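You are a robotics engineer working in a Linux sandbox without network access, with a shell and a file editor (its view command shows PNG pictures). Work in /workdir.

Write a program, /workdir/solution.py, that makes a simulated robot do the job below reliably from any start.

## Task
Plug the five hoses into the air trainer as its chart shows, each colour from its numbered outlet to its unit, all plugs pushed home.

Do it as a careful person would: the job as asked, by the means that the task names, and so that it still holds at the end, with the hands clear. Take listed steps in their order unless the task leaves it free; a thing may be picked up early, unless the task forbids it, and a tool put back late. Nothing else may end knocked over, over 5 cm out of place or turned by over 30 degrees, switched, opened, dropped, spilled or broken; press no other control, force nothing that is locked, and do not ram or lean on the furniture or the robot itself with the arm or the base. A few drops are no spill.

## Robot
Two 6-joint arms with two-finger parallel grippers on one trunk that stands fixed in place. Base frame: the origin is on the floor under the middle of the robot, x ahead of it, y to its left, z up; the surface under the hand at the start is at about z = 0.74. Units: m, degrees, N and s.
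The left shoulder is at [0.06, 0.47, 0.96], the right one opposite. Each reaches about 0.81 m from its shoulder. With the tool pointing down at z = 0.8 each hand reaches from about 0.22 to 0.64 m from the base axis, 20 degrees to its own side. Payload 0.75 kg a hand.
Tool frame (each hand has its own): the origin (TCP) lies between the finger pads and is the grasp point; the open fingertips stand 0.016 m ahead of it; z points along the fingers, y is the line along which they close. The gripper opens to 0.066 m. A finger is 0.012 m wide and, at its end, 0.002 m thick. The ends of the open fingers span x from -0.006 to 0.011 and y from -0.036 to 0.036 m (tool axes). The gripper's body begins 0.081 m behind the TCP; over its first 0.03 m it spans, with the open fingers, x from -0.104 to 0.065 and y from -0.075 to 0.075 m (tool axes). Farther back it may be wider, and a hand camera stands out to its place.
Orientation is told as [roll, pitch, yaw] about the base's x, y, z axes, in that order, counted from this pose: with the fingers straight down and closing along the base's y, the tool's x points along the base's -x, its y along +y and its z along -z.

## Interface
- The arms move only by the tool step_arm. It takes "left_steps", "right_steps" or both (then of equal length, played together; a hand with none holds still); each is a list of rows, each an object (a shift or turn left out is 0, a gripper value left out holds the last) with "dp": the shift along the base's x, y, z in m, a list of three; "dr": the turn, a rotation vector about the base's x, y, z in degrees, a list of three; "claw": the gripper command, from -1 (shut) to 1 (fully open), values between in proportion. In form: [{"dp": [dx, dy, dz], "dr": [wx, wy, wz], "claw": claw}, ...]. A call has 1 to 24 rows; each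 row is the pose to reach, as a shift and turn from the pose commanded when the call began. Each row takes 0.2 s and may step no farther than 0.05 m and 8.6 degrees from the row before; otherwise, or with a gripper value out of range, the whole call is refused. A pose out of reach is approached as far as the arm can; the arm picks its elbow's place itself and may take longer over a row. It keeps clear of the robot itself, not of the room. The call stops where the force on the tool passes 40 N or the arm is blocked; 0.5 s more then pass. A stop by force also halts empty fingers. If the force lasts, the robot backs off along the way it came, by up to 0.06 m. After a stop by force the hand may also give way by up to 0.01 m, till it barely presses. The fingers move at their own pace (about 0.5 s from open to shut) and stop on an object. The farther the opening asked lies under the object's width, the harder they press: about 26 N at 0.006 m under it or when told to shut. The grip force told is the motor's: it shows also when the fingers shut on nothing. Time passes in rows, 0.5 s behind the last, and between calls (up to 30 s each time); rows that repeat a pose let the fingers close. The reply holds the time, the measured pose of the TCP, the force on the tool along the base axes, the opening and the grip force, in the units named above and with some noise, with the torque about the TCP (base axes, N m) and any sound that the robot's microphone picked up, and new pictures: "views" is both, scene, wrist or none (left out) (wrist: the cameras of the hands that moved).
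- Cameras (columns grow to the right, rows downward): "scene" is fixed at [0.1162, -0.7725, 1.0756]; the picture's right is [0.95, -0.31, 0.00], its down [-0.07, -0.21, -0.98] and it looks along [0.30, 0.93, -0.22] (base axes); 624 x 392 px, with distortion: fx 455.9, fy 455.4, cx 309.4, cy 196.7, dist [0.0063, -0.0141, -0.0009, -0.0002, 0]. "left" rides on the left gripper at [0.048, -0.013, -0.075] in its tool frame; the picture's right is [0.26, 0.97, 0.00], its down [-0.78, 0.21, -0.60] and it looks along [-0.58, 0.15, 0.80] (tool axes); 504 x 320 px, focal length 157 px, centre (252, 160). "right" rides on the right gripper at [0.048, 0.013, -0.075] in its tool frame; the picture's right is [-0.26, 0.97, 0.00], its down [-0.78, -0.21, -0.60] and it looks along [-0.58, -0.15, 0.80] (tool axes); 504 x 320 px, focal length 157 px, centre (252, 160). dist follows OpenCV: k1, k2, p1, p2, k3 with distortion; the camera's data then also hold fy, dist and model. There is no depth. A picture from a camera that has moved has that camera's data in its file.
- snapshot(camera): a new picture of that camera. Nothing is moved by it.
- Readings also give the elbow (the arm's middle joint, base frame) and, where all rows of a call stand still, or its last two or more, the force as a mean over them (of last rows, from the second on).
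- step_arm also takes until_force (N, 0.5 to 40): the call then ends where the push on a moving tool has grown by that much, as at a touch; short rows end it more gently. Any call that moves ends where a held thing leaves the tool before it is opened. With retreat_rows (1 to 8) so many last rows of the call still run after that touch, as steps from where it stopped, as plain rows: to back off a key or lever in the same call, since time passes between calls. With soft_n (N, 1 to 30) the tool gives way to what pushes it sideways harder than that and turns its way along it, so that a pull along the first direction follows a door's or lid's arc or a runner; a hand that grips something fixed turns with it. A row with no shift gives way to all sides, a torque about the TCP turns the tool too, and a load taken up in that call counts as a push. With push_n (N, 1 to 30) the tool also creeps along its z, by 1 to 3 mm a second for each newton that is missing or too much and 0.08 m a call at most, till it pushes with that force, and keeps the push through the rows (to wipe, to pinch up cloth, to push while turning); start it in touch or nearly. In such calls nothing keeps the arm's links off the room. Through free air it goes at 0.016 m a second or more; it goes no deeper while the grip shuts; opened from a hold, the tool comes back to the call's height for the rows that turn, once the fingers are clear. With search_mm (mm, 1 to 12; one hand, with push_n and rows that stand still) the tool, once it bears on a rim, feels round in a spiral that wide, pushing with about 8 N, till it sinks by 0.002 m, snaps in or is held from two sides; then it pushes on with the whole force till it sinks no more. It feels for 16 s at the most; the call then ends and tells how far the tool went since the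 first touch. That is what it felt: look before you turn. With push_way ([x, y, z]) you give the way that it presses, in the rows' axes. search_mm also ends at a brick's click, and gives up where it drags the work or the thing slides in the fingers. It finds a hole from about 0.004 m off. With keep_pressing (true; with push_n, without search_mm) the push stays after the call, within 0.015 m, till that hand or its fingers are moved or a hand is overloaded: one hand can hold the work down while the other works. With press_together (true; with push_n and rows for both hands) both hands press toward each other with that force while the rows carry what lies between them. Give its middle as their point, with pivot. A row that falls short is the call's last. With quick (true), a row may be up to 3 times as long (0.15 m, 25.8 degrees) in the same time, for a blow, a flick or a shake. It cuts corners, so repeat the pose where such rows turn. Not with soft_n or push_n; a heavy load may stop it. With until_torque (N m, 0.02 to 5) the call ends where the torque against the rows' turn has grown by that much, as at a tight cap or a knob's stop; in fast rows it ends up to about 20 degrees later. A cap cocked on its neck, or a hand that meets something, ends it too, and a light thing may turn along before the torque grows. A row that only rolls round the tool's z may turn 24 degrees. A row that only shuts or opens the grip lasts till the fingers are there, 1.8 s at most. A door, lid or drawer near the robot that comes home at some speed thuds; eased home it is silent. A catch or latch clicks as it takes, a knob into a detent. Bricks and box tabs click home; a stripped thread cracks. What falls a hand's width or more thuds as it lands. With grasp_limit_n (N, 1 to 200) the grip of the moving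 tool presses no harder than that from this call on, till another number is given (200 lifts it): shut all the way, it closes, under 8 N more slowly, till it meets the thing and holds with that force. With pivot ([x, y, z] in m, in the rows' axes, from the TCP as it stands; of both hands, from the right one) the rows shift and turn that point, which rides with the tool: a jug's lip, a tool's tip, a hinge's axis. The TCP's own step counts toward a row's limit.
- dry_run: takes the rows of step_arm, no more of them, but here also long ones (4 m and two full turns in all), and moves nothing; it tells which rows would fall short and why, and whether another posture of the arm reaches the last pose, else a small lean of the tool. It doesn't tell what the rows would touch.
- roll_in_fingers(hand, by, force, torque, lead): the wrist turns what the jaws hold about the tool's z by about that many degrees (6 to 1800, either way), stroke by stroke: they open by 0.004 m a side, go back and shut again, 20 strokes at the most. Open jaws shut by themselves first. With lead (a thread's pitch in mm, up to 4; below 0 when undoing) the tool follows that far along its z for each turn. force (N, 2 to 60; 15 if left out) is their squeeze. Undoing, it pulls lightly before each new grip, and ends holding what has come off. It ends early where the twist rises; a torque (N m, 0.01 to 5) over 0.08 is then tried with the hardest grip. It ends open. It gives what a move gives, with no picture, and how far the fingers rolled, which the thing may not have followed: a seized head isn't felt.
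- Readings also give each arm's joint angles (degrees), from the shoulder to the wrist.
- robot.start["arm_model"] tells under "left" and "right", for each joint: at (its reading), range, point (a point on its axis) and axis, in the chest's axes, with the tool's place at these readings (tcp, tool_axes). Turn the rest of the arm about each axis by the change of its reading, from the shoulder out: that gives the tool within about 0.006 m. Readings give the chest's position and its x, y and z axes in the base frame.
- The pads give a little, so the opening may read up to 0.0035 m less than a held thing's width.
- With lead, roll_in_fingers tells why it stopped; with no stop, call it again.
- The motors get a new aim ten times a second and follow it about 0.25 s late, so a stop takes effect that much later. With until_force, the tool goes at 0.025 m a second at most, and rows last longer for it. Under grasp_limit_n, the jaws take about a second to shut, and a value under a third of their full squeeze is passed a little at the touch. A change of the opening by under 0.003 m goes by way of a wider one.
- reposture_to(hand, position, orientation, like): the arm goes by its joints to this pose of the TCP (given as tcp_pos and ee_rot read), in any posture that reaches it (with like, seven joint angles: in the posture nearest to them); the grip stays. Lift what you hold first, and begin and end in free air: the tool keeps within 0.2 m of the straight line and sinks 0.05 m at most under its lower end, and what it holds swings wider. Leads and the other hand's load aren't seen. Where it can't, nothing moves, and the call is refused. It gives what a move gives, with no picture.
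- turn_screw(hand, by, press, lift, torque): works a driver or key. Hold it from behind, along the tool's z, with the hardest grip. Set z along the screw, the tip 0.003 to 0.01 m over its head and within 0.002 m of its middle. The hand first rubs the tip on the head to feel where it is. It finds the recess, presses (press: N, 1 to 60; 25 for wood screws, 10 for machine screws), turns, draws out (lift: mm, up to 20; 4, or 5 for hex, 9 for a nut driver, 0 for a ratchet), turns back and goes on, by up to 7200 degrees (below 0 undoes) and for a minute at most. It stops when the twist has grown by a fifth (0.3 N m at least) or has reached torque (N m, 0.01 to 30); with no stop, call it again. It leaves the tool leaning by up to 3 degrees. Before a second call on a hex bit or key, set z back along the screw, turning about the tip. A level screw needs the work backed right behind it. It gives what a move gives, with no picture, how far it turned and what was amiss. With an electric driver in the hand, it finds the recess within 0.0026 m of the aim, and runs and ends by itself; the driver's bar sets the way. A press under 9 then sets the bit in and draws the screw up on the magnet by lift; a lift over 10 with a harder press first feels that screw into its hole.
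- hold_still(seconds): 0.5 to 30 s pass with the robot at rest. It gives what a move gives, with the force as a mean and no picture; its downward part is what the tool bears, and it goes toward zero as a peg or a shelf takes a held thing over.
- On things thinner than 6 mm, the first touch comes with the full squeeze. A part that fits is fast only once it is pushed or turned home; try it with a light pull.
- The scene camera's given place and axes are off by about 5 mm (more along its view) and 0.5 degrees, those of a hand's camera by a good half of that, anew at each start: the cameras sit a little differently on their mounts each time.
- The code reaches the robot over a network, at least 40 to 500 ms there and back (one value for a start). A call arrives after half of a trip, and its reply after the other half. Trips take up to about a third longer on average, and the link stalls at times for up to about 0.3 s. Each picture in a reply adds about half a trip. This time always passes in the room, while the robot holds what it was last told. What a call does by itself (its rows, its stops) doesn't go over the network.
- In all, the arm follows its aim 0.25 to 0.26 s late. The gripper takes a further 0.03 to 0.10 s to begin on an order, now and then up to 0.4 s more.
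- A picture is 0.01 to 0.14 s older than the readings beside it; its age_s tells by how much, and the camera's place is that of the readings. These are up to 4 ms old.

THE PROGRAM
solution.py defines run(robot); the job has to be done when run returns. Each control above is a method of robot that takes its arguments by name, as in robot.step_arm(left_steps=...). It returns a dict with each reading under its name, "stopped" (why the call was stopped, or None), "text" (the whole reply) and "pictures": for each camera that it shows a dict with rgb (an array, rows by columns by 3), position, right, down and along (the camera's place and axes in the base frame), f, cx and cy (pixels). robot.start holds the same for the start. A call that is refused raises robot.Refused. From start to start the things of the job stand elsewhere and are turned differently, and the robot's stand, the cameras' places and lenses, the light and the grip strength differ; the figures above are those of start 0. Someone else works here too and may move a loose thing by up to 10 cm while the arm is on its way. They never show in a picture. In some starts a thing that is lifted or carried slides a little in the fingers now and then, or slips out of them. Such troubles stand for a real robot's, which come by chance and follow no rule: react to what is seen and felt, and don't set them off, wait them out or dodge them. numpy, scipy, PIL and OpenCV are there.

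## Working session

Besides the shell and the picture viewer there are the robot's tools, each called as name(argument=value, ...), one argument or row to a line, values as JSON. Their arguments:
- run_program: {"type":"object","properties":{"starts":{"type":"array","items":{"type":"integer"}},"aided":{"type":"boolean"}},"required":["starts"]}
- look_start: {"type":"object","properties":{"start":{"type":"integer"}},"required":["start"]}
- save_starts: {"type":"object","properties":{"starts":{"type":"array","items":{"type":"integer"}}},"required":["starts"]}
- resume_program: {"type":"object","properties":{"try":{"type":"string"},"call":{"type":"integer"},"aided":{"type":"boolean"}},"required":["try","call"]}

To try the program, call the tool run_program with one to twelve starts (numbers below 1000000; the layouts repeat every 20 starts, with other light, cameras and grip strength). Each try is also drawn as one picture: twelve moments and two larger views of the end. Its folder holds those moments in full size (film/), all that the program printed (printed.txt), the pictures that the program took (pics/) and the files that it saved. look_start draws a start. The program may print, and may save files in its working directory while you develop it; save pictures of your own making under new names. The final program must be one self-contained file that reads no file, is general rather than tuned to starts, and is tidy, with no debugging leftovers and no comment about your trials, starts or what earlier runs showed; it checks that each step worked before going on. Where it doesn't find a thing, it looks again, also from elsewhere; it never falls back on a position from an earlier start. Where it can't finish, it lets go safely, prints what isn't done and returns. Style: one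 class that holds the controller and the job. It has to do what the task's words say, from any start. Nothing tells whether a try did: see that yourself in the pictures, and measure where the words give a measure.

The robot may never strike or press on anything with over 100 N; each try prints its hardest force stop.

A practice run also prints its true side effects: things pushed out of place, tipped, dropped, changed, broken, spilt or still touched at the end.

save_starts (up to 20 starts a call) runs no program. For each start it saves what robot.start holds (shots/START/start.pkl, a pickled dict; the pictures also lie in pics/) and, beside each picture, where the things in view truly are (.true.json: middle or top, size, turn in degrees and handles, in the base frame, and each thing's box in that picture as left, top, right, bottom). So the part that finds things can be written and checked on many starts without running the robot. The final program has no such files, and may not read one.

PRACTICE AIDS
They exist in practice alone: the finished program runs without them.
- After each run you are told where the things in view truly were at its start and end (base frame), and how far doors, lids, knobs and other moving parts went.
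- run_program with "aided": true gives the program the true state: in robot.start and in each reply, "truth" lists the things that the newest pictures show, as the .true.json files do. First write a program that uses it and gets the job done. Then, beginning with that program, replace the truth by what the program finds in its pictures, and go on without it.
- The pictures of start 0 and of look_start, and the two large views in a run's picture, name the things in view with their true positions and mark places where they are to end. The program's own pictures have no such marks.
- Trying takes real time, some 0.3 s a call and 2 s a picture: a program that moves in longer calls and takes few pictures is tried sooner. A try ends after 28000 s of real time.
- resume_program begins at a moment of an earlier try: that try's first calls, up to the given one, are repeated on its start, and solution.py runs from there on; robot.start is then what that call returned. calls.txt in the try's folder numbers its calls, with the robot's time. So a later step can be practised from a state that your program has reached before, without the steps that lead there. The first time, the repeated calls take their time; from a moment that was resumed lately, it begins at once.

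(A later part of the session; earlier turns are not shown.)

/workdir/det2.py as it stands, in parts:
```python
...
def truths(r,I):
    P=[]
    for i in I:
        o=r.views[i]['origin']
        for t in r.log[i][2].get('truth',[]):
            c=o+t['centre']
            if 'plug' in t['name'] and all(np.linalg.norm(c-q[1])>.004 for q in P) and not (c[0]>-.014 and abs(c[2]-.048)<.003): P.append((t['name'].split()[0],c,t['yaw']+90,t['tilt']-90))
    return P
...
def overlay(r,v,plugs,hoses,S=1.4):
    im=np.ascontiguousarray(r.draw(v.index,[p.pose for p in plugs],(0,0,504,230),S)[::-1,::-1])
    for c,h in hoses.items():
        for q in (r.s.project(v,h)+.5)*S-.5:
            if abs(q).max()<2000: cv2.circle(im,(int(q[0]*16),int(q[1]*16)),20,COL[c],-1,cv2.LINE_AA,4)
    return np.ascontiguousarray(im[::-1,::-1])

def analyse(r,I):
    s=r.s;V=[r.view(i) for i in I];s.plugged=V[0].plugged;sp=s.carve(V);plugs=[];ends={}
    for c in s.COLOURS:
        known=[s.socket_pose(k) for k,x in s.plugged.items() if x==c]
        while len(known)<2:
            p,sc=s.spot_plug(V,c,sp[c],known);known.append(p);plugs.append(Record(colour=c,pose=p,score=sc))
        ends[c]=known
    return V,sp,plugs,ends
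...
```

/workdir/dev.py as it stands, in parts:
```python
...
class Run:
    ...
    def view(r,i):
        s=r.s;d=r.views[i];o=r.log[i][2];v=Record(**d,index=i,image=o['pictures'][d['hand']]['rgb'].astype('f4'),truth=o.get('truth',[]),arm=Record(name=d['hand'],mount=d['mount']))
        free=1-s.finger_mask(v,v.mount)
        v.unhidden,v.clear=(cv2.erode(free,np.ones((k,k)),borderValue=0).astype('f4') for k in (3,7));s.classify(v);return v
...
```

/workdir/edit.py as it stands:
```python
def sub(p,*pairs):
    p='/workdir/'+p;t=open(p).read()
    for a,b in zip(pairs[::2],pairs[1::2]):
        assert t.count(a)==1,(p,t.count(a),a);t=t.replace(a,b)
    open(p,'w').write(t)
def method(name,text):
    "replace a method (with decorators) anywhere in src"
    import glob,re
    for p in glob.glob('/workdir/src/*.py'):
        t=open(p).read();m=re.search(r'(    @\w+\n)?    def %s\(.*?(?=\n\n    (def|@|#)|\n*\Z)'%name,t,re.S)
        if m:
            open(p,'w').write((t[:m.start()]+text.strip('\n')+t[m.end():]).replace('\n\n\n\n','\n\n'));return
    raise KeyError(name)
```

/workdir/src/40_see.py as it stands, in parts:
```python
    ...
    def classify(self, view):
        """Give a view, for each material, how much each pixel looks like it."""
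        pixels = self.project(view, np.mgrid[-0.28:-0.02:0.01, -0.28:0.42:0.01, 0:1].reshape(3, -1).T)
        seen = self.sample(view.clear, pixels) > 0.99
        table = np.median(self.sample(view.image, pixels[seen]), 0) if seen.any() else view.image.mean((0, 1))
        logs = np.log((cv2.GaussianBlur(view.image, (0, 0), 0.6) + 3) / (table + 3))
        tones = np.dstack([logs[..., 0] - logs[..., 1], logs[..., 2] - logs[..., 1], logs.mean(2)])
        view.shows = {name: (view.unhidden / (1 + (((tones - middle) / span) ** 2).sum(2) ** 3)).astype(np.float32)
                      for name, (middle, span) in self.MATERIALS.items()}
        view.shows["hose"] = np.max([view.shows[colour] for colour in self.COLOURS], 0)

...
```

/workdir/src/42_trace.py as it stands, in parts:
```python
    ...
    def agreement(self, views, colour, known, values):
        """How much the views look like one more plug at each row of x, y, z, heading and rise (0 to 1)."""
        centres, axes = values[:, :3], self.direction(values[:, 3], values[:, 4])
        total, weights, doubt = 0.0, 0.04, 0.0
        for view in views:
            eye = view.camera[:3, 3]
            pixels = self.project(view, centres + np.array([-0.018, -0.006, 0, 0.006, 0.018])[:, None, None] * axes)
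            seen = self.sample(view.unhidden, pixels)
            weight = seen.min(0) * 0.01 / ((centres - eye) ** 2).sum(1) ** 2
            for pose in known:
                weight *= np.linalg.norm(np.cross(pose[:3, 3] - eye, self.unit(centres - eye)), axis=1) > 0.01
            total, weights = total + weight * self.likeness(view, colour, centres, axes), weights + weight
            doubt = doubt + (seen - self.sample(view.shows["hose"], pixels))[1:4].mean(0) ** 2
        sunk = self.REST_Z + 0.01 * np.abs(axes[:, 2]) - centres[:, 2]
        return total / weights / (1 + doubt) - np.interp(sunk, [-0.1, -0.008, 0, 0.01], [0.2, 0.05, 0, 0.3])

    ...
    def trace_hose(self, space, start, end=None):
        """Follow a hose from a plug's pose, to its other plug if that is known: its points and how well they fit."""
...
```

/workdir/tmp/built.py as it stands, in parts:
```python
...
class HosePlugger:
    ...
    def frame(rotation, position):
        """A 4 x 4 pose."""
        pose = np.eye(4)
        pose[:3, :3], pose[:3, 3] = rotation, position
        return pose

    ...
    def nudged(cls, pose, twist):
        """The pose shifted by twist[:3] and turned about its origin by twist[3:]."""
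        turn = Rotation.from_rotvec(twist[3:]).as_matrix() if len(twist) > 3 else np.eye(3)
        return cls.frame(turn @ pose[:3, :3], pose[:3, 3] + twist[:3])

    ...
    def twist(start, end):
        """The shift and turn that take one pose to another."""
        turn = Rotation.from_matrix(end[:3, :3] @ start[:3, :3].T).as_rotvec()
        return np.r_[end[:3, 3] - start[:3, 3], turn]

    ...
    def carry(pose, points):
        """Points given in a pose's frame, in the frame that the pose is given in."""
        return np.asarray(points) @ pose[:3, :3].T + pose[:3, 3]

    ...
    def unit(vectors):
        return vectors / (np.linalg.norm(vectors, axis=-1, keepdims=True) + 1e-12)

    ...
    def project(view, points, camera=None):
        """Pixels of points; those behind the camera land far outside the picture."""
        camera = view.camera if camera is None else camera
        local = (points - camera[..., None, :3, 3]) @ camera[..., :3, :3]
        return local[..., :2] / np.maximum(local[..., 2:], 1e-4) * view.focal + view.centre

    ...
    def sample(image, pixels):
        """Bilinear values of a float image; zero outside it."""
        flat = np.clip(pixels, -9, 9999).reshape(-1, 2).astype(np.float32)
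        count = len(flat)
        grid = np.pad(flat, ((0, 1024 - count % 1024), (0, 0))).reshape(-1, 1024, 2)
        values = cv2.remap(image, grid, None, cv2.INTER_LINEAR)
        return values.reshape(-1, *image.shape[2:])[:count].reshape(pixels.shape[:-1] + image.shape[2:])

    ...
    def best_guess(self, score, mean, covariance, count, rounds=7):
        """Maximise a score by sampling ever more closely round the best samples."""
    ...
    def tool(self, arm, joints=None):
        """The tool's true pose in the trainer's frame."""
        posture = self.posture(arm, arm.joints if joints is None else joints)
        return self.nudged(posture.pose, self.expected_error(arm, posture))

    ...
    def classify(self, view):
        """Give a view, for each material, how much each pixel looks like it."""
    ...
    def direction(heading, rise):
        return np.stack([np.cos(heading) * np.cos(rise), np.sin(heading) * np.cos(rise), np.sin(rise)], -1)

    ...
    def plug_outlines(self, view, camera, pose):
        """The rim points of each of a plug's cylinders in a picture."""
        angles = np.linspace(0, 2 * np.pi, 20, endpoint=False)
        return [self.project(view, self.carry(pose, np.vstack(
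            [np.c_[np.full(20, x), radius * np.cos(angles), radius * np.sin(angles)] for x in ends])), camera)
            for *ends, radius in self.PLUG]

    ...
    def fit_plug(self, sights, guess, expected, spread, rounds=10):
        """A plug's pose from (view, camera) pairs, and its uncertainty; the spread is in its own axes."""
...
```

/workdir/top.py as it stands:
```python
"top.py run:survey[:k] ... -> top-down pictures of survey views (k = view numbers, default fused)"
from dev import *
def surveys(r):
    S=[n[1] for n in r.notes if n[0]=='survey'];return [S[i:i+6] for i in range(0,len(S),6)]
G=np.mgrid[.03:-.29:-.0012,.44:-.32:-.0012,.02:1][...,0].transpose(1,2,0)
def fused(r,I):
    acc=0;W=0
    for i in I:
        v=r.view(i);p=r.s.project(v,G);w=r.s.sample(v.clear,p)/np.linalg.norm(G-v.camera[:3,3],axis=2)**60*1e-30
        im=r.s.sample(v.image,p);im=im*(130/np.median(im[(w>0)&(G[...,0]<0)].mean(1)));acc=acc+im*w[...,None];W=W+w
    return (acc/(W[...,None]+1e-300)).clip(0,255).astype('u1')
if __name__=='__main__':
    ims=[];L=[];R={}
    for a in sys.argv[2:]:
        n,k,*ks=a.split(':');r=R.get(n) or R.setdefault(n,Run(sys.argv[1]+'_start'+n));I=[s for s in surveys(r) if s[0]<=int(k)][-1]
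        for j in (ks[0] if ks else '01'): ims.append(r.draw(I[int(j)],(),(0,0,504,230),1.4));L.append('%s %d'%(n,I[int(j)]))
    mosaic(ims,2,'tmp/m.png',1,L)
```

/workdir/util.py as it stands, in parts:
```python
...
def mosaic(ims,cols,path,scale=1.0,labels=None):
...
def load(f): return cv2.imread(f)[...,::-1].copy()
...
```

```bash
cd /workdir && cat > col3.py <<'E'
from det2 import *
for n in (0,1,3,4,8,10,11,19):
    r=Run('017_start%d'%n);s=r.s;I=surveys(r)[0];T=truths(r,I);out=[]
    for i in I[3:]:
        v=r.view(i);pix=s.project(v,np.mgrid[-0.28:-0.02:0.01,-0.28:0.42:0.01,0:1].reshape(3,-1).T);tab=np.median(s.sample(v.image,pix[s.sample(v.clear,pix)>.99]),0)
        P=np.array([t[1]+[a,b,0] for t in T if t[0]=='black' for a in(-.005,-.002,.001) for b in (-.003,0,.003)]);q=s.project(v,P);q=q[s.sample(v.clear,q)>.99]
        if not len(q): continue
        c=s.sample(cv2.GaussianBlur(v.image,(0,0),.6),q);l=np.log((c+3)/(tab+3));t=np.c_[l[:,0]-l[:,1],l[:,2]-l[:,1],l.mean(1)]
        print(n,i,tab.round(),c.mean(0).round(),np.median(t,0).round(2),t.std(0).round(2),s.sample(v.shows['black'],q).mean().round(2))
ims=[]
for n,i in ((19,38),(19,42),(0,78),(1,191)):
    r=Run('017_start%d'%n);v=r.view(i);ims+=[v.image.astype('u1')[229::-1,::-1],(np.dstack([v.shows['brass'],v.shows['black'],v.shows['steel']])*255).astype('u1')[229::-1,::-1]]
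mosaic(ims,2,'tmp/m.png',1.4)
E
python col3.py
```

```text
0 38 [158. 177. 146.] [61. 58. 52.] [ 0.15  0.07 -1.  ] [0.01 0.02 0.08] 1.0
0 40 [159. 176. 145.] [59. 56. 50.] [ 0.14  0.08 -1.02] [0.01 0.01 0.04] 1.0
0 42 [146. 160. 133.] [52. 51. 44.] [ 0.12  0.06 -1.06] [0.01 0.03 0.16] 0.99
1 38 [131. 141. 113.] [63. 57. 50.] [ 0.17  0.09 -0.81] [0.03 0.03 0.2 ] 0.95
1 40 [133. 141. 112.] [60. 56. 49.] [ 0.13  0.09 -0.86] [0.03 0.05 0.19] 0.9
1 42 [133. 140. 113.] [73. 69. 61.] [ 0.12  0.11 -0.61] [0.02 0.05 0.28] 0.79
3 38 [118. 136. 117.] [80. 80. 78.] [ 0.14  0.12 -0.43] [0.02 0.02 0.3 ] 0.69
3 40 [114. 131. 112.] [48. 48. 45.] [ 0.13  0.11 -0.91] [0.02 0.03 0.22] 0.95
3 42 [115. 132. 113.] [68. 68. 65.] [ 0.13  0.11 -0.54] [0.02 0.03 0.29] 0.8
4 38 [122. 141. 117.] [50. 50. 45.] [ 0.15  0.09 -0.92] [0.01 0.01 0.08] 1.0
4 40 [123. 142. 117.] [42. 42. 37.] [ 0.15  0.07 -1.1 ] [0.01 0.01 0.04] 1.0
4 42 [119. 136. 113.] [43. 43. 38.] [ 0.13  0.07 -1.04] [0.02 0.04 0.19] 0.95
8 38 [125. 140. 119.] [72. 69. 66.] [ 0.15  0.11 -0.53] [0.02 0.03 0.31] 0.83
8 40 [127. 141. 120.] [59. 57. 53.] [ 0.13  0.09 -0.76] [0.03 0.02 0.16] 0.97
8 42 [121. 135. 115.] [41. 39. 35.] [ 0.15  0.06 -1.17] [0.02 0.04 0.24] 0.98
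10 38 [144. 158. 137.] [60. 57. 53.] [ 0.14  0.07 -0.91] [0.01 0.03 0.17] 0.99
10 40 [128. 140. 121.] [45. 43. 39.] [ 0.13  0.06 -1.06] [0.02 0.03 0.11] 0.99
10 42 [140. 152. 132.] [50. 47. 43.] [ 0.13  0.05 -1.08] [0.01 0.03 0.21] 0.99
11 38 [141. 157. 126.] [70. 69. 62.] [ 0.12  0.11 -0.73] [0.02 0.05 0.32] 0.84
11 42 [145. 159. 127.] [73. 71. 62.] [ 0.12  0.09 -0.73] [0.03 0.04 0.2 ] 0.88
19 38 [124. 139. 123.] [70. 69. 68.] [ 0.13  0.11 -0.6 ] [0.02 0.03 0.26] 0.82
19 40 [136. 151. 134.] [80. 79. 79.] [ 0.11  0.11 -0.53] [0.02 0.02 0.19] 0.78
19 42 [143. 159. 142.] [69. 67. 64.] [ 0.14  0.08 -0.8 ] [0.02 0.03 0.28] 0.94
```

View /workdir/tmp/m.png

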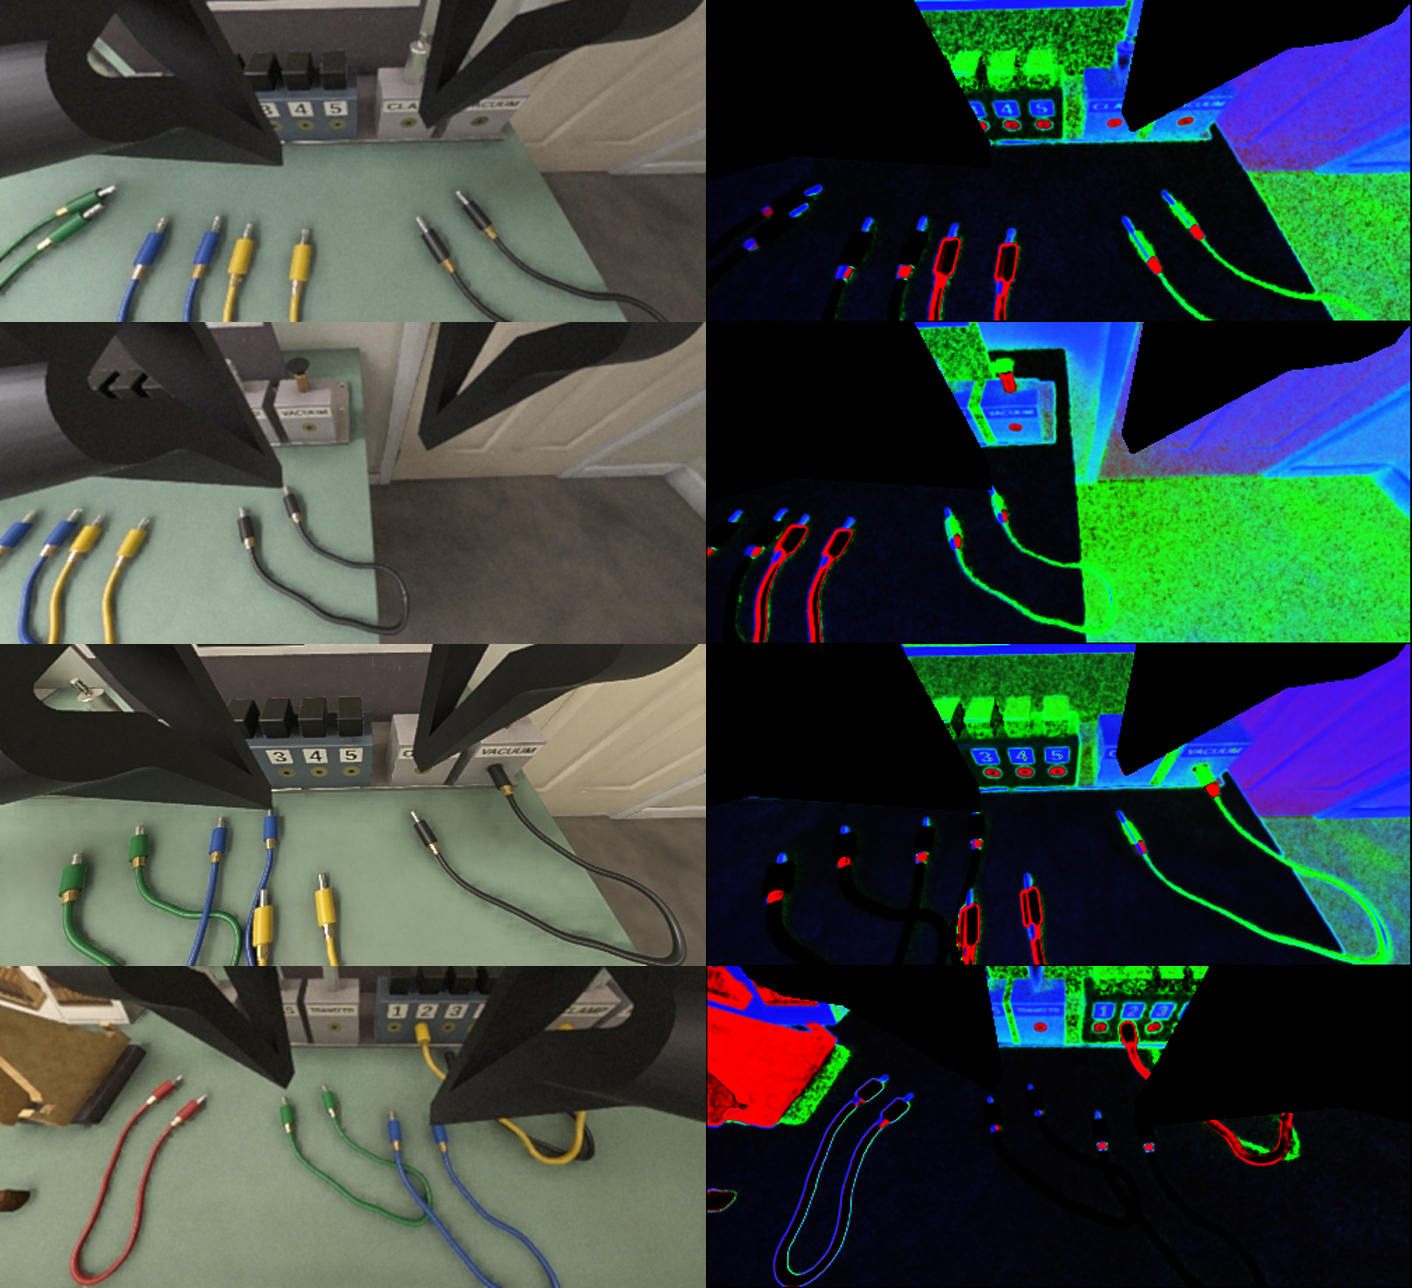

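```bash
cd /workdir && python - <<'E'
from edit import *
sub('src/40_see.py','''        view.shows["hose"]''','''        grey = np.where(view.unhidden > 0, np.clip(200 + 60 * tones[..., 2], 0, 255), 200).astype(np.float32)
        view.shows["black"] *= np.clip((cv2.medianBlur(grey.astype(np.uint8), 45) - grey - 3) / 12, 0, 1)
        view.shows["hose"]''')
sub('src/42_trace.py','[0.2, 0.05, 0, 0.3]','[0.2, 0.09, 0, 0.3]')
E
cat > tr1.py <<'E'
from det2 import *
ims=[];L=[];R={}
for a in sys.argv[2:]:
    n,k,ks=a.split(':');r=R.get(n) or R.setdefault(n,Run(sys.argv[1]+'_start'+n));I=[s for s in surveys(r) if s[0]<=int(k)][-1];s=r.s
    V,sp,plugs,ends=analyse(r,I);hoses={};t0=time.time();o=[]
    for c in s.COLOURS:
        hoses[c],sc=s.trace_hose(sp[c],*ends[c]);o.append('%s %.2f z%d..%d'%(c,sc,hoses[c][:,2].min()*1000,hoses[c][:,2].max()*1000))
    print(a,'%.1fs'%(time.time()-t0),o)
    for j in ks: ims.append(overlay(r,V[int(j)],plugs,hoses));L.append('%s %d'%(n,I[int(j)]))
mosaic(ims,2,'tmp/m.png',1,L)
E
python tr1.py 017 0:42:14 0:477:01 1:42:45 8:454:01 11:297:1 10:458:1
```

```text
0:42:14 1.0s ['red 0.57 z1..7', 'green 0.30 z1..9', 'blue 0.43 z1..10', 'yellow 0.25 z1..15', 'black 0.37 z1..8']
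0:477:01 0.9s ['red 0.52 z8..48', 'green 0.30 z40..48', 'blue 0.37 z31..48', 'yellow 0.21 z23..49', 'black 0.26 z17..49']
1:42:45 1.0s ['red 0.50 z2..11', 'green 0.33 z2..10', 'blue 0.48 z2..12', 'yellow 0.31 z1..11', 'black 0.34 z0..24']
8:454:01 0.9s ['red 0.48 z44..55', 'green 0.25 z17..86', 'blue 0.34 z9..48', 'yellow 0.18 z25..48', 'black 0.30 z15..79']
11:297:1 0.8s ['red 0.53 z1..15', 'green 0.35 z5..15', 'blue 0.43 z32..52', 'yellow 0.25 z16..48', 'black 0.35 z8..48']
10:458:1 0.8s ['red 0.44 z40..51', 'green 0.21 z1..48', 'blue 0.34 z41..48', 'yellow 0.18 z32..55', 'black 0.23 z24..50']
```

View /workdir/tmp/m.png

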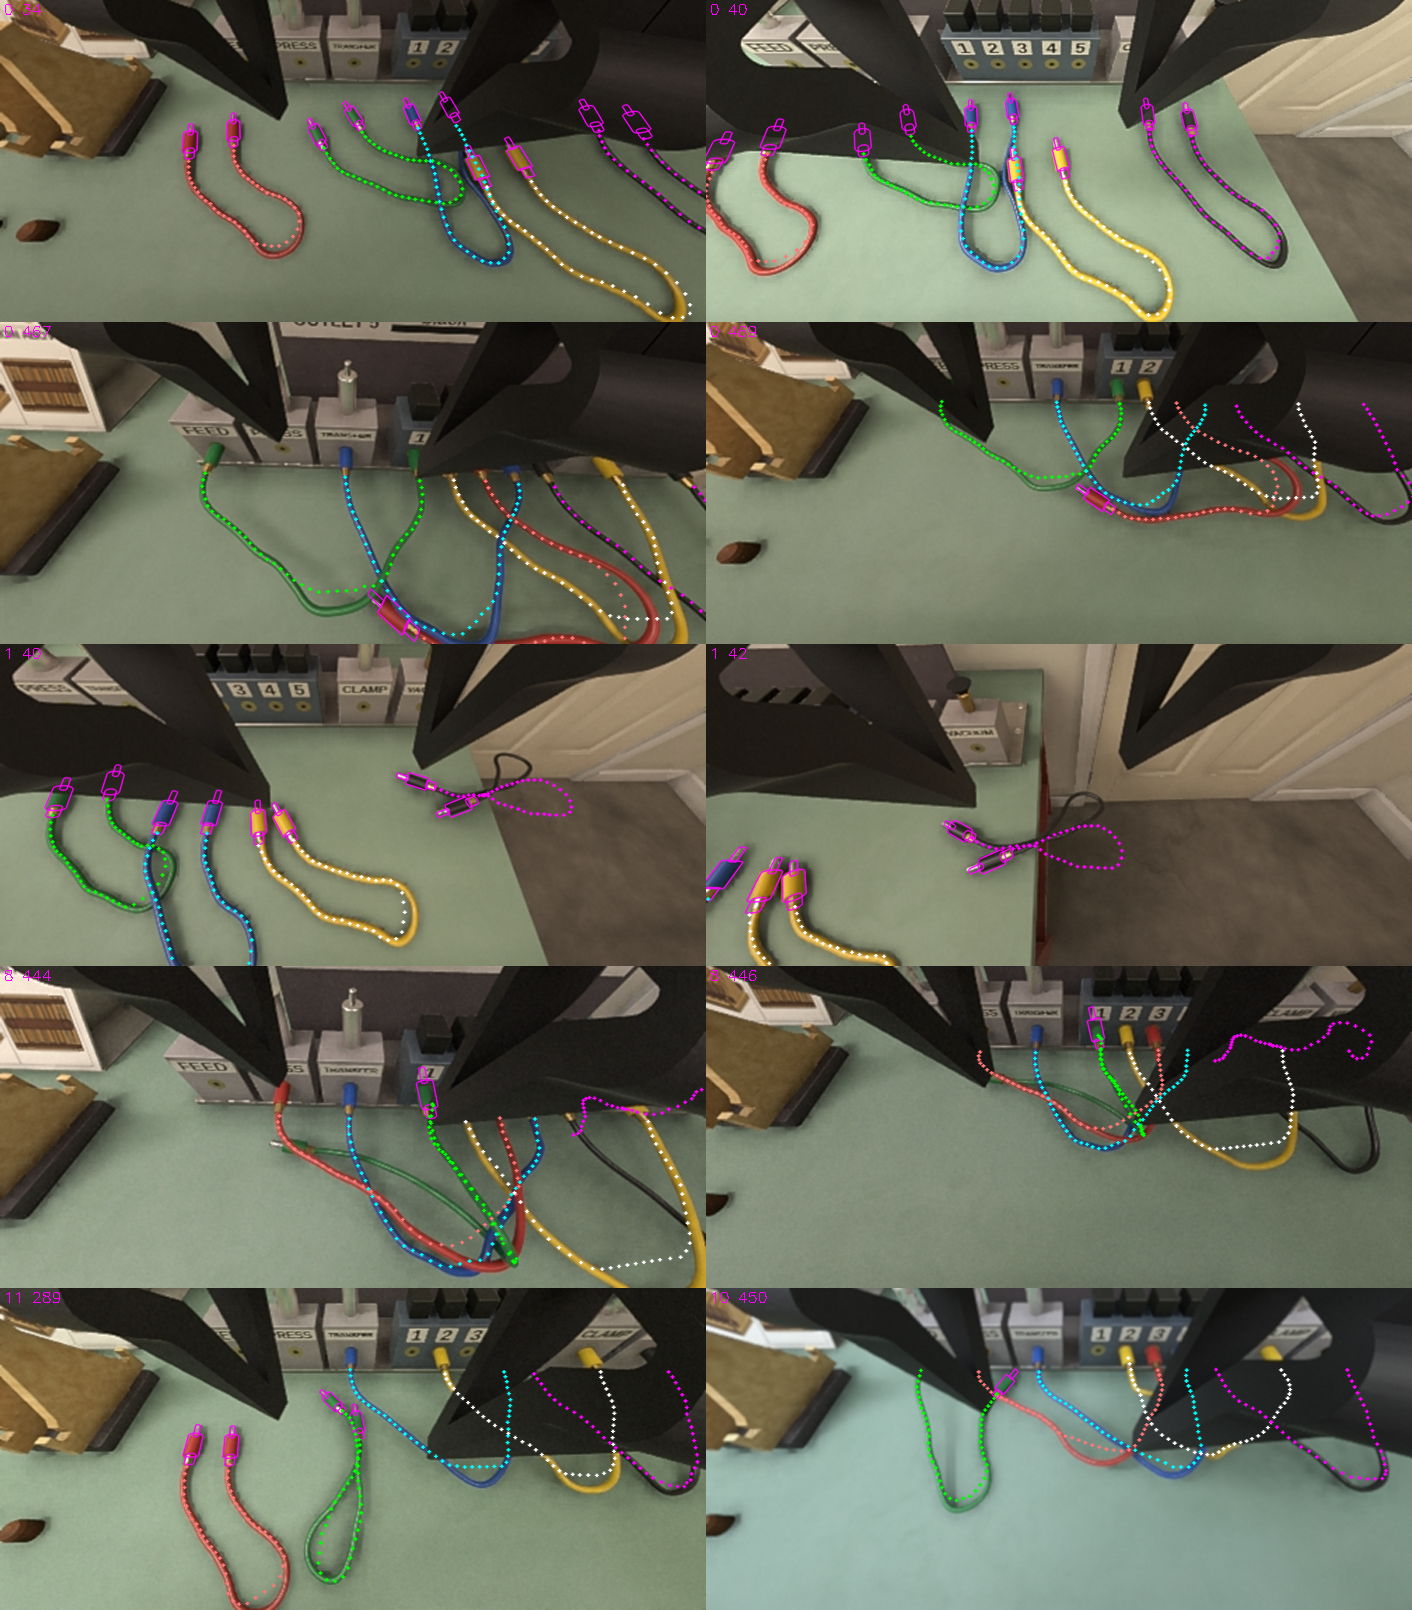

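```bash
cd /workdir && cat > stat.py <<'E'
from dev import *
import re
for d in sorted(glob.glob('runs/%s_*'%sys.argv[1])):
    r=Run(d[5:]);txt=open(d+'/dev.txt').read()
    for blk in re.split(r'\n(?=\d+ TAKE)',txt)[1:]:
        L=blk.split('\n');h=L[0].split();hand=h[5];at=[l for l in L if '  at ' in l]
        if not at: continue
        i=int(at[0].split()[0]);e=np.array(at[0].split('[')[1].strip(' ]').split(),float);o=[r.log[i+1][2].get(hand+'_width')];H_=[]
        for l in L:
            if ' hold ' in l:
                j=int(l.split()[0]);o.append(r.log[j-1][2].get(hand+'_width'));n=np.array(re.findall(r'-?\d+\.?\d*',l)[1:16],float)
                if len(n)==15: n=n.reshape(3,5);tip=lambda p:p[:3]+26*np.radians([0,(p[3]+90)%180-90,p[4]]);H_.append((tip(n[1])-tip(n[2])).round(1))
        na=blk.count('aimed');tr=[l.split('TROUBLE')[1][-75:][:30] for l in L if 'TROUBLE' in l]
        if na>1 or tr or abs(e).max()>3 or (len(o)>1 and o[1]<.0133) or (H_ and abs(H_[0][1:]).max()>1.5): print(d[9:],*h[:1],*h[2:],e.round(1),o,*H_,na,tr)
E
python stat.py 017; sed -n '/^404 TAKE/,/TROUBLE/p' runs/017_start11/dev.txt | cut -c1-150;  sed -n '/^252 TAKE/,/TROUBLE/p' runs/017_start3/dev.txt | cut -c1-150
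```

```text
start0 88 black 7 7 right [-1.9  2.8  1.5] [0.0136, 0.0136] [-3.1  0.2 -1.8] 1 []
start0 477 red 1 1 left [ 0.6 -0.   0.7] [0.005] 0 [' the fingers closed to 0.0050 ']
start0 504 red 1 1 left [-1.5 -6.3  6.6] [0.0087] 0 [' the fingers closed to 0.0087 ']
start0 531 red 1 1 left [-2.5 -7.2  8.5] [0.013, 0.0127, 0.0124] [ 0.9  5.2 -3.3] [-0.1  0.6 -0.5] 2 ['): the held thing left the too']
start10 166 yellow 4 4 left [-1.6  2.   0.8] [0.0134, 0.0134, 0.0134] [ 0.5  0.6 -0.5] [ 1.3  0.  -0.6] 2 []
start10 414 green 0 0 left [-3.9 -5.5  1.4] [0.0136, 0.0134] [ 0.5  0.3 -0.6] 1 []
start11 404 red 1 1 left [-1.9 -0.8 -0.9] [0.0136, 0.0136, 0.0136] [ 0.1  0.2 -2. ] [ 0.2  1.  -2.6] 2 ['left hand): the arm was blocke']
start11 461 green 0 0 left [ 0.7 -0.6  0.6] [0.0136, 0.0136] [-3.3 -0.1  2.7] 1 []
start19 42 black 9 9 right [-0.7  2.5  2. ] [0.0137, 0.0137] [-0.9 -0.8 -1.9] 1 []
start19 387 green 0 0 left [-1.1 -3.2  3.1] [0.0137, 0.0134] [ 2.3 -0.9 -0.1] 1 []
start3 252 blue 2 2 right [ 2.5 -0.9  2.3] [0.0136, 0.0136] [-2.8  1.6 -3.7] 1 ['ight hand): the arm was blocke']
start3 297 blue 2 2 right [-3.6  4.7  1. ] [0.0136, 0.0136] [0.2 0.3 0. ] 1 []
start3 518 red 1 1 left [-0.8 -2.   2.1] [0.0136] 0 [" the left hand can't reach its"]
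start3 542 red 1 1 left [-1.6 -1.5  2.2] [0.0136] 0 [" the left hand can't reach its"]
start4 42 black 9 9 right [-1.4 -0.2 -0.5] [0.0134, 0.0134, 0.0134, 0.0134] [-2.4  0.5  0.6] [-1.1  1.3  2.7] [0.  2.1 2.1] 3 []
start4 199 yellow 4 4 right [ 3.8 -3.1  1.4] [0.0134, 0.0134] [0.2 0.  0.1] 1 []
start4 366 red 1 1 left [-0.3 -3.9  4.9] [0.0134, 0.0131] [ 0.2 -1.3 -0.5] 1 []
start8 126 yellow 8 8 right [-5.5  3.7  2.2] [0.0134, 0.0134] [-0.2 -0.8 -0.3] 1 []
start8 298 green 3 3 left [-0.2  1.   0.5] [0.0141, 0.0138] [-11.6  -0.5  -5.9] 1 []
start8 340 green 0 0 left [ 0.4 -1.4  1.3] [0.0134] 0 ['): the held thing left the too']
404 TAKE red 1 1 left
408 again (-124.1 117.8 7.5 h59 p0) 0.88 (-125.2 116.0 6.6 h61 p-2) true(-126.0 116.3 8.1 h54 p0)
412   at clutter 0.7 0 0.03 [-1.93 -0.83 -0.89]
419 hold (-39.1 220.8 48.7 h-1 p0) (-38.9 220.7 48.8 h-0 p-0) true(-39.0 221.0 49.0 h-1 p4) like 0.32
426   aimed 0 [ -9.22 -11.82  -0.98]
427     push 1 [ -3.19 218.16  49.83] [-3.46 -7.73 -1.15] False 
428     push 3 [ -2.68 218.72  49.23] [ -1.67 -10.65   0.43] False 
429     push 5 [ -2.94 219.63  48.7 ] [ -2.67 -10.56  -2.11] False 
430     push 7 [ -0.05 219.69  50.45] [ -1.62 -12.48  -2.21] False 
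431     push 9 [  0.55 219.81  50.75] [ -7.09 -11.69  -1.28] False 
432     push 11 [  0.52 219.91  50.68] [-10.34  -9.69   1.19] False 
436 hold (-37.6 221.2 50.7 h-1 p0) (-37.8 221.1 50.7 h-1 p-0) true(-38.0 221.0 51.0 h-3 p5) like 0.32
443   aimed 0 [-3.96 -3.55  1.28]
444     push 1 [ -7.84 212.57  47.9 ] [ -5.41 -16.71  -0.14] False stopped in row 5 (left hand): the arm was blocked; the commanded pose is now the me
444 TROUBLE stopped in row 5 (left hand): the arm was blocked; the commanded pose is now the measured one
252 TAKE blue 2 2 right
255 again (-129.9 72.7 7.5 h51 p0) 0.98 (-131.0 70.3 7.2 h53 p0) true(-131.2 70.4 8.0 h53 p0)
260   at clutter 1.0 0 0.03 [ 2.49 -0.92  2.31]
268 hold (-38.2 153.3 47.2 h-0 p-0) (-38.8 153.9 47.2 h-0 p1) true(-36.0 155.0 45.0 h-6 p14) like 0.45
270   aimed 24 [-2.33  0.1  -0.36]
271     push 1 [ -1.46 154.03  46.7 ] [-5.48 -5.68  0.56] False 
272     push 3 [ -0.38 153.63  46.22] [-4.74 -2.33  0.12] False 
273     push 5 [  0.93 153.19  46.83] [-7.12 -2.75 -0.11] False 
274     push 7 [  1.93 153.25  46.88] [-12.85  -7.26   1.15] False 
275     push 9 [  3.67 152.84  47.42] [-10.1   -2.94   0.63] False 
276     push 11 [  4.47 152.95  47.37] [-16.92  -7.12   2.3 ] False 
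277     push 13 [  4.67 153.69  47.28] [-15.48  -3.85   2.04] False 
278     push 15 [  5.4  153.91  47.56] [-17.66  -2.06   1.63] False 
279     push 17 [  5.89 153.53  47.43] [-20.39  -5.73   2.09] False 
280     push 19 [  6.62 153.43  48.52] [-0.9 -1.1  0.9] False stopped in row 3 (right hand): the arm was blocked; the commanded pose is now the measur
280 TROUBLE stopped in row 3 (right hand): the arm was blocked; the commanded pose is now the measured one
```

```bash
cd /workdir && mv stat.py gstat.py && cat > hold1.py <<'E'
from dev import *
import re
def samples(pats):
    out=[]
    for d in sorted(sum([glob.glob('runs/'+p) for p in pats],[])):
        r=Run(d[5:]);colour=None;N={n[1]:n[2][0] for n in r.notes if n[0]=='hold'}
        for l in open(d+'/dev.txt'):
            if ' TAKE ' in l: colour=l.split()[2];prior=None
            if ' hold ' in l and 'true' in l:
                i=int(l.split()[0]);v=r.view(i);n=np.array(re.findall(r'-?\d+\.?\d*',l)[1:16],float).reshape(3,5);Ti=np.linalg.inv(v.tool)
                def mk(p):
                    if abs(p[3])>90: p=np.r_[p[:3],p[3]-180,-p[4]]
                    a=Ti[:3,:3]@H.direction(*np.radians(p[3:]));y=H.unit(np.array([0,1,0])-a*a[1]);return H.frame(np.c_[a,y,np.cross(a,y)],H.carry(Ti,p[:3]/1000))
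                prior=mk(n[0]) if prior is None else prior
                del v.shows
                out.append(Record(name=d[5:8]+'_'+d[14:]+':%d'%i,colour=colour,view=v,prior=prior,fit=mk(n[1]),true=mk(n[2])))
    return out
if __name__=='__main__':
    S=samples(sys.argv[1:])
    for s in S: s.view.image=s.view.image.astype('u1');s.view.unhidden=s.view.unhidden.astype('u1');s.view.clear=s.view.clear.astype('u1')
    pickle.dump(S,open('tmp/holds.pkl','wb'));print(len(S))
    for s in S:
        e=H.twist(np.eye(4),np.linalg.inv(s.prior)@s.true)
        if abs(e[:3]).max()>.003 or abs(e[4])>.07: print(s.name,s.colour,(e[:3]*1000).round(1),np.degrees(e[4:]).round(),s.view.opening)
E
python hold1.py '016*' '017*'; cat > hold2.py <<'E'
from dev import *
S=pickle.load(open('tmp/holds.pkl','rb'));h=H.__new__(H);h.random=np.random.default_rng(0);h.log=lambda *a,**k:None
def prep(s):
    v=Record(**vars(s.view));v.image,v.unhidden,v.clear=(a.astype('f4') for a in (v.image,v.unhidden,v.clear));return v
def crop(im,v=None,poses=(),S=3):
    c=cv2.resize(im[100:200,212:292].astype('u1'),None,fx=S,fy=S,interpolation=cv2.INTER_CUBIC)
    for T,col in zip(poses,((255,0,255),(0,255,255))):
        for ol in h.plug_outlines(v,v.mount,T)[1:]: cv2.polylines(c,[cv2.convexHull((((ol-[212,100]+.5)*S-.5)*16).astype(np.int32))],True,col,1,cv2.LINE_AA,4)
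    return np.ascontiguousarray(c[::-1,::-1])
if __name__=='__main__':
    ims=[];L=[]
    for s in S:
        if s.name in sys.argv[1:]:
            v=prep(s);v.unhidden=v.unhidden*0+1;h.classify(v)
            ims+=[crop((v.image/255)**.6*255),crop(np.dstack([v.shows['brass'],v.shows[s.colour],v.shows['steel']])*255,v,[s.true])];L+=[s.name,'']
    mosaic(ims,6,'tmp/m.png',1,L)
E
python - <<'E'
import pickle
S=pickle.load(open('/workdir/tmp/holds.pkl','rb'));print(' '.join(s.name[4:]+s.colour[:3] for s in S if s.name[:5] in('017_4','017_8')))
E
```

```text
99
016_0:80 black [ 4.1  1.  -0.1] [0. 1.] 0.0136
016_3:215 black [ 3.5 -0.5 -6.3] [-2.  0.] 0.0127
017_0:103 black [4.8 0.2 0.8] [-1. -0.] 0.0136
017_0:547 red [ 0.2 -0.8  1. ] [-16. -10.] 0.0127
017_0:559 red [ 0.2  0.4 -0.1] [-15.  -1.] 0.0124
017_1:349 green [ 1.   0.6 -1.7] [-9.  0.] 0.0137
017_10:95 black [ 3.8 -0.1 -0.1] [-2. -1.] 0.0134
017_10:136 yellow [ 3.7  0.4 -1. ] [3. 1.] 0.0134
017_10:365 red [-4.3 -0.5 -0.3] [-1. -1.] 0.0134
017_11:103 black [ 0.7 -0.1  0.8] [-5.  0.] 0.0136
017_11:436 red [-0.2 -0.2  0.4] [-4. -1.] 0.0136
017_11:476 green [4.6 0.1 1.3] [-3. -1.] 0.0136
017_19:57 black [3.9 0.8 0.8] [-1.  1.] 0.0137
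017_19:402 green [-3.7  0.6  0.2] [7. 0.] 0.0134
017_3:57 black [ 3.5  0.2 -0.6] [-2. -0.] 0.0136
017_3:268 blue [ 2.2  0.7 -2.7] [-15.   0.] 0.0136
017_4:56 black [ 0.8  0.4 -3.1] [-4. -0.] 0.0134
017_4:69 black [-2.1  0.1 -4.2] [-1. -0.] 0.0134
017_4:86 black [-3.3 -0.2 -3.6] [-1. -0.] 0.0134
017_8:313 green [11.   2.   2.1] [-11.  -3.] 0.0138
4:56bla 4:69bla 4:86bla 4:128bla 4:170yel 4:212yel 4:253blu 4:299blu 4:340red 4:381red 4:423gre 4:463gre 8:57bla 8:96bla 8:142yel 8:183yel 8:228blu 8:271blu 8:313gre 8:381red 8:425red
```

```bash
cd /workdir && python hold2.py 016_0:80 016_3:215 017_0:547 017_1:349 017_10:95 017_10:136 017_11:476 017_19:402 017_3:268 017_4:56 017_4:86 017_8:313 017_8:57 017_8:228 017_4:212
```

```text
(no output)
```

View /workdir/tmp/m.png

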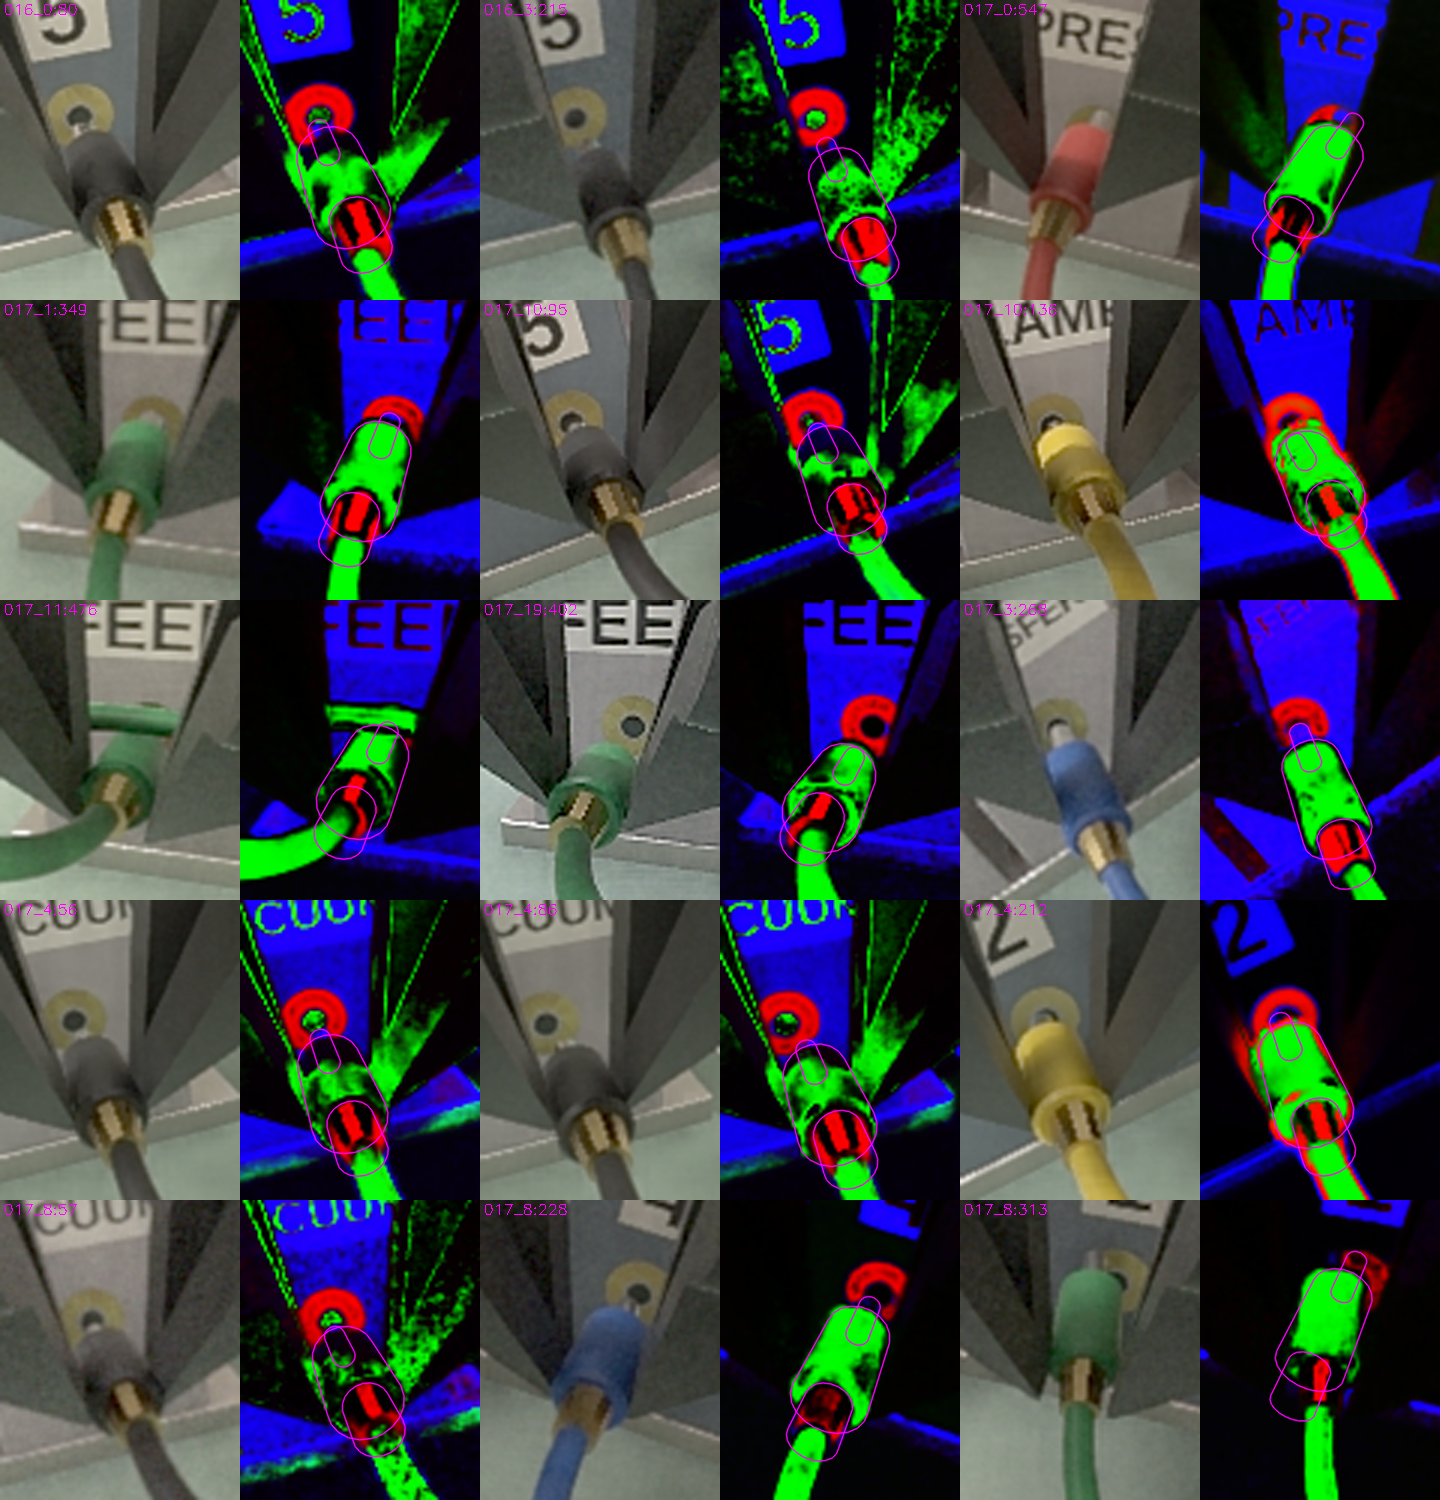

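```bash
cd /workdir && cat > hold3.py <<'E'
from hold2 import *
def outline_score(self, view, camera, colour, centres, axes):
    sights = self.unit(camera[:3, 3] - centres)
    across = self.unit(np.cross(sights, axes)); toward = np.cross(axes, across)
    def pixels(spots):
        x, r, a = np.array(spots, float).T[..., None]
        a = np.radians(a)
        return self.project(view, centres[:, None] + (x * axes[:, None] + r * (np.sin(a) * across[:, None] + np.cos(a) * toward[:, None])) / 1000, camera)
    pairs = [((x, r - .8, a), (x, r + .8, a)) for a in (-86, 86) for r, xs in ((4.6, (-21,-19,-17,-15,-13)), (7.5, (-10, -6, -2, 2, 6, 10)), (2.7, (23, 25))) for x in xs]
    pairs += [((x - 1.2, r, a), (x + 1.2, r, a)) for x, r, As in ((12, 7.5, range(-60, 61, 15)), (-12, 4.6, range(-60, 61, 15)), (26, 2.7, (-30, 30)), (-22, 3.2, (-50,-25,0,25,50))) for a in As]
    pairs += [((-12, 6.6, a), (-12, 8.4, a)) for a in (-125, -110, -95, 95, 110, 125)]
    inner, outer = (self.sample(view.tones, pixels(spots)) for spots in zip(*pairs))
    d = np.linalg.norm((inner - outer) * [1, 1, P['lum']], axis=-1)
    e = (d / (d + P['sat'])).mean(1)
    brass = self.sample(view.shows['brass'], pixels([(x, 4.6, a) for x in (-20, -17, -14) for a in (-60,-20,0,20, 60)])).mean(1)
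    own = self.sample(view.shows[colour], pixels([(x, 7.5, a) for x in (-9, -3, 3, 9) for a in (-45,0,45)])).mean(1)
    return e + P['b'] * brass + P['o'] * own
def search(self, view, colour, hold):
    spread = np.array([.004, .0005, .003, .1, .03])
    def parts(g): return self.carry(hold, g[:, :3]), self.direction(g[:, 4], -g[:, 3]) @ hold[:3, :3].T
    def score(g): return outline_score(self, view, view.mount, colour, *parts(g)) - P['pr'] * np.log(1 + (3 * g / spread) ** 2).sum(1)
    g = self.best_guess(score, np.zeros(5), np.diag(spread ** 2), 6000, 8)
    return hold @ self.nudged(np.eye(4), np.insert(g, 3, 0)), score(g[None])[0]
def err(s, T):
    R = s.view.tool[:3, :3]
    return np.r_[R @ (h.carry(T, h.TIP) - h.carry(s.true, h.TIP)) * 1000, np.degrees(np.arcsin((R @ T[:3, 0])[2]) - np.arcsin((R @ s.true[:3, 0])[2]))]
def report(n, E):
    E = np.array(E); print(n, 'mean', np.median(E, 0).round(2), 'p50/90', np.percentile(abs(E), [50, 90], axis=0).round(1).tolist(), ' '.join('%s(%.1f,%.0f)' % (s.name[1:], e[2], e[3]) for s, e in zip(S, E) if abs(e[2]) > 1.6))
V = []
for s in S:
    v = prep(s); u = v.unhidden; v.unhidden = u * 0 + 1; h.classify(v); v.unhidden = u
    l = np.log(cv2.GaussianBlur(v.image, (0, 0), .6) + 3); v.tones = np.dstack([l[..., 0] - l[..., 1], l[..., 2] - l[..., 1], l.mean(2)]); V.append(v)
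if __name__ == '__main__':
    report('prior', [err(s, s.prior) for s in S]); report('old', [err(s, s.fit) for s in S])
    report('wide', [err(s, h.fit_plug([(v, v.mount)], s.prior, s.prior, [.004, .0005, .002, .001, .12, .03], 25)[0]) for s, v in zip(S, V)])
    P = dict(lum=.5, sat=.25, b=.1, o=.05, pr=.004)
    G = [search(h, v, s.colour, s.prior) for s, v in zip(S, V)]; print(np.percentile([g[1] for g in G], [0, 10, 50, 90]).round(2))
    report('search', [err(s, g[0]) for s, g in zip(S, G)])
    report('search+fit', [err(s, h.fit_plug([(v, v.mount)], g[0], s.prior, [.004, .0005, .002, .001, .12, .03], 12)[0]) for s, v, g in zip(S, V, G)])
E
time python hold3.py
```

```text
prior mean [-0.68  0.05 -0.41 -1.  ] p50/90 [[0.8, 0.4, 0.9, 1.0], [3.5, 1.0, 2.5, 4.0]] 16_3:177(1.7,1) 16_3:215(5.4,-2) 17_0:547(-8.2,-16) 17_0:559(-6.6,-15) 17_1:349(-2.5,-9) 17_1:432(-1.8,-4) 17_10:136(2.4,3) 17_10:430(-1.7,-1) 17_11:59(-2.2,-3) 17_11:103(-3.1,-5) 17_11:419(-2.1,-4) 17_11:436(-2.4,-4) 17_11:476(-2.7,-3) 17_19:402(2.9,7) 17_3:268(-4.1,-14) 17_4:69(3.7,-1) 17_4:86(2.8,-1) 17_4:423(-2.1,-4) 17_8:228(-2.0,-4) 17_8:313(-7.1,-11)
old mean [-0.    0.1  -0.15 -0.  ] p50/90 [[0.5, 0.4, 0.5, 1.0], [1.7, 0.9, 1.8, 3.0]] 16_3:215(6.2,1) 17_0:103(-1.8,-3) 17_0:547(-3.2,-7) 17_10:136(2.7,2) 17_11:419(-2.0,-4) 17_11:436(-2.6,-5) 17_19:57(-1.9,-3) 17_3:268(-3.6,-13) 17_4:69(2.7,2) 17_4:86(2.1,3) 17_8:313(-5.9,-8)
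wide mean [ 1.48  0.09 -0.81  0.7 ] p50/90 [[1.7, 0.3, 0.8, 1.1], [3.4, 1.0, 1.8, 3.0]] 16_3:215(3.6,6) 17_0:401(-2.0,1) 17_1:308(-1.9,2) 17_1:391(-1.7,-1) 17_10:136(3.0,2) 17_11:103(-1.8,1) 17_11:419(-1.7,-5) 17_11:436(-2.2,-6) 17_19:100(-1.9,2) 17_3:100(-2.3,1) 17_3:186(-2.0,2) 17_3:466(-1.7,2) 17_4:128(-2.3,1) 17_8:313(-5.5,-7)
[0.53 0.57 0.66 0.71]
search mean [0.46 0.18 0.76 1.21] p50/90 [[0.5, 0.3, 0.9, 1.4], [2.8, 1.0, 2.4, 5.3]] 16_0:80(-1.7,1) 16_0:114(1.7,6) 16_3:106(1.8,3) 16_3:177(1.8,2) 16_3:215(8.8,13) 17_0:103(1.9,5) 17_10:95(1.8,-0) 17_10:136(4.4,7) 17_10:183(2.5,6) 17_11:270(2.1,4) 17_11:419(-2.9,-4) 17_11:436(-3.0,-4) 17_19:100(5.1,8) 17_19:143(2.3,5) 17_19:185(1.9,6) 17_19:227(1.7,4) 17_3:144(2.6,6) 17_4:56(4.7,7) 17_4:69(7.1,12) 17_4:340(1.7,2) 17_8:96(2.7,3) 17_8:271(1.9,3) 17_8:313(1.9,-9)
search+fit mean [ 1.59  0.14 -0.71  0.88] p50/90 [[1.9, 0.4, 0.8, 1.2], [3.3, 1.3, 2.1, 3.6]] 16_0:114(2.7,13) 16_3:215(11.1,14) 17_0:401(-2.0,1) 17_1:123(2.4,11) 17_1:308(-1.9,2) 17_1:391(-1.7,-1) 17_10:136(3.0,2) 17_11:103(-1.7,1) 17_11:419(-3.3,-3) 17_11:436(-2.9,-3) 17_19:57(1.8,4) 17_19:100(5.0,10) 17_3:100(-2.3,1) 17_3:186(-2.1,2) 17_3:466(-1.7,2) 17_4:56(5.8,8) 17_4:69(8.6,11)
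real	1m8.030s
user	0m59.211s
sys	0m6.781s
```

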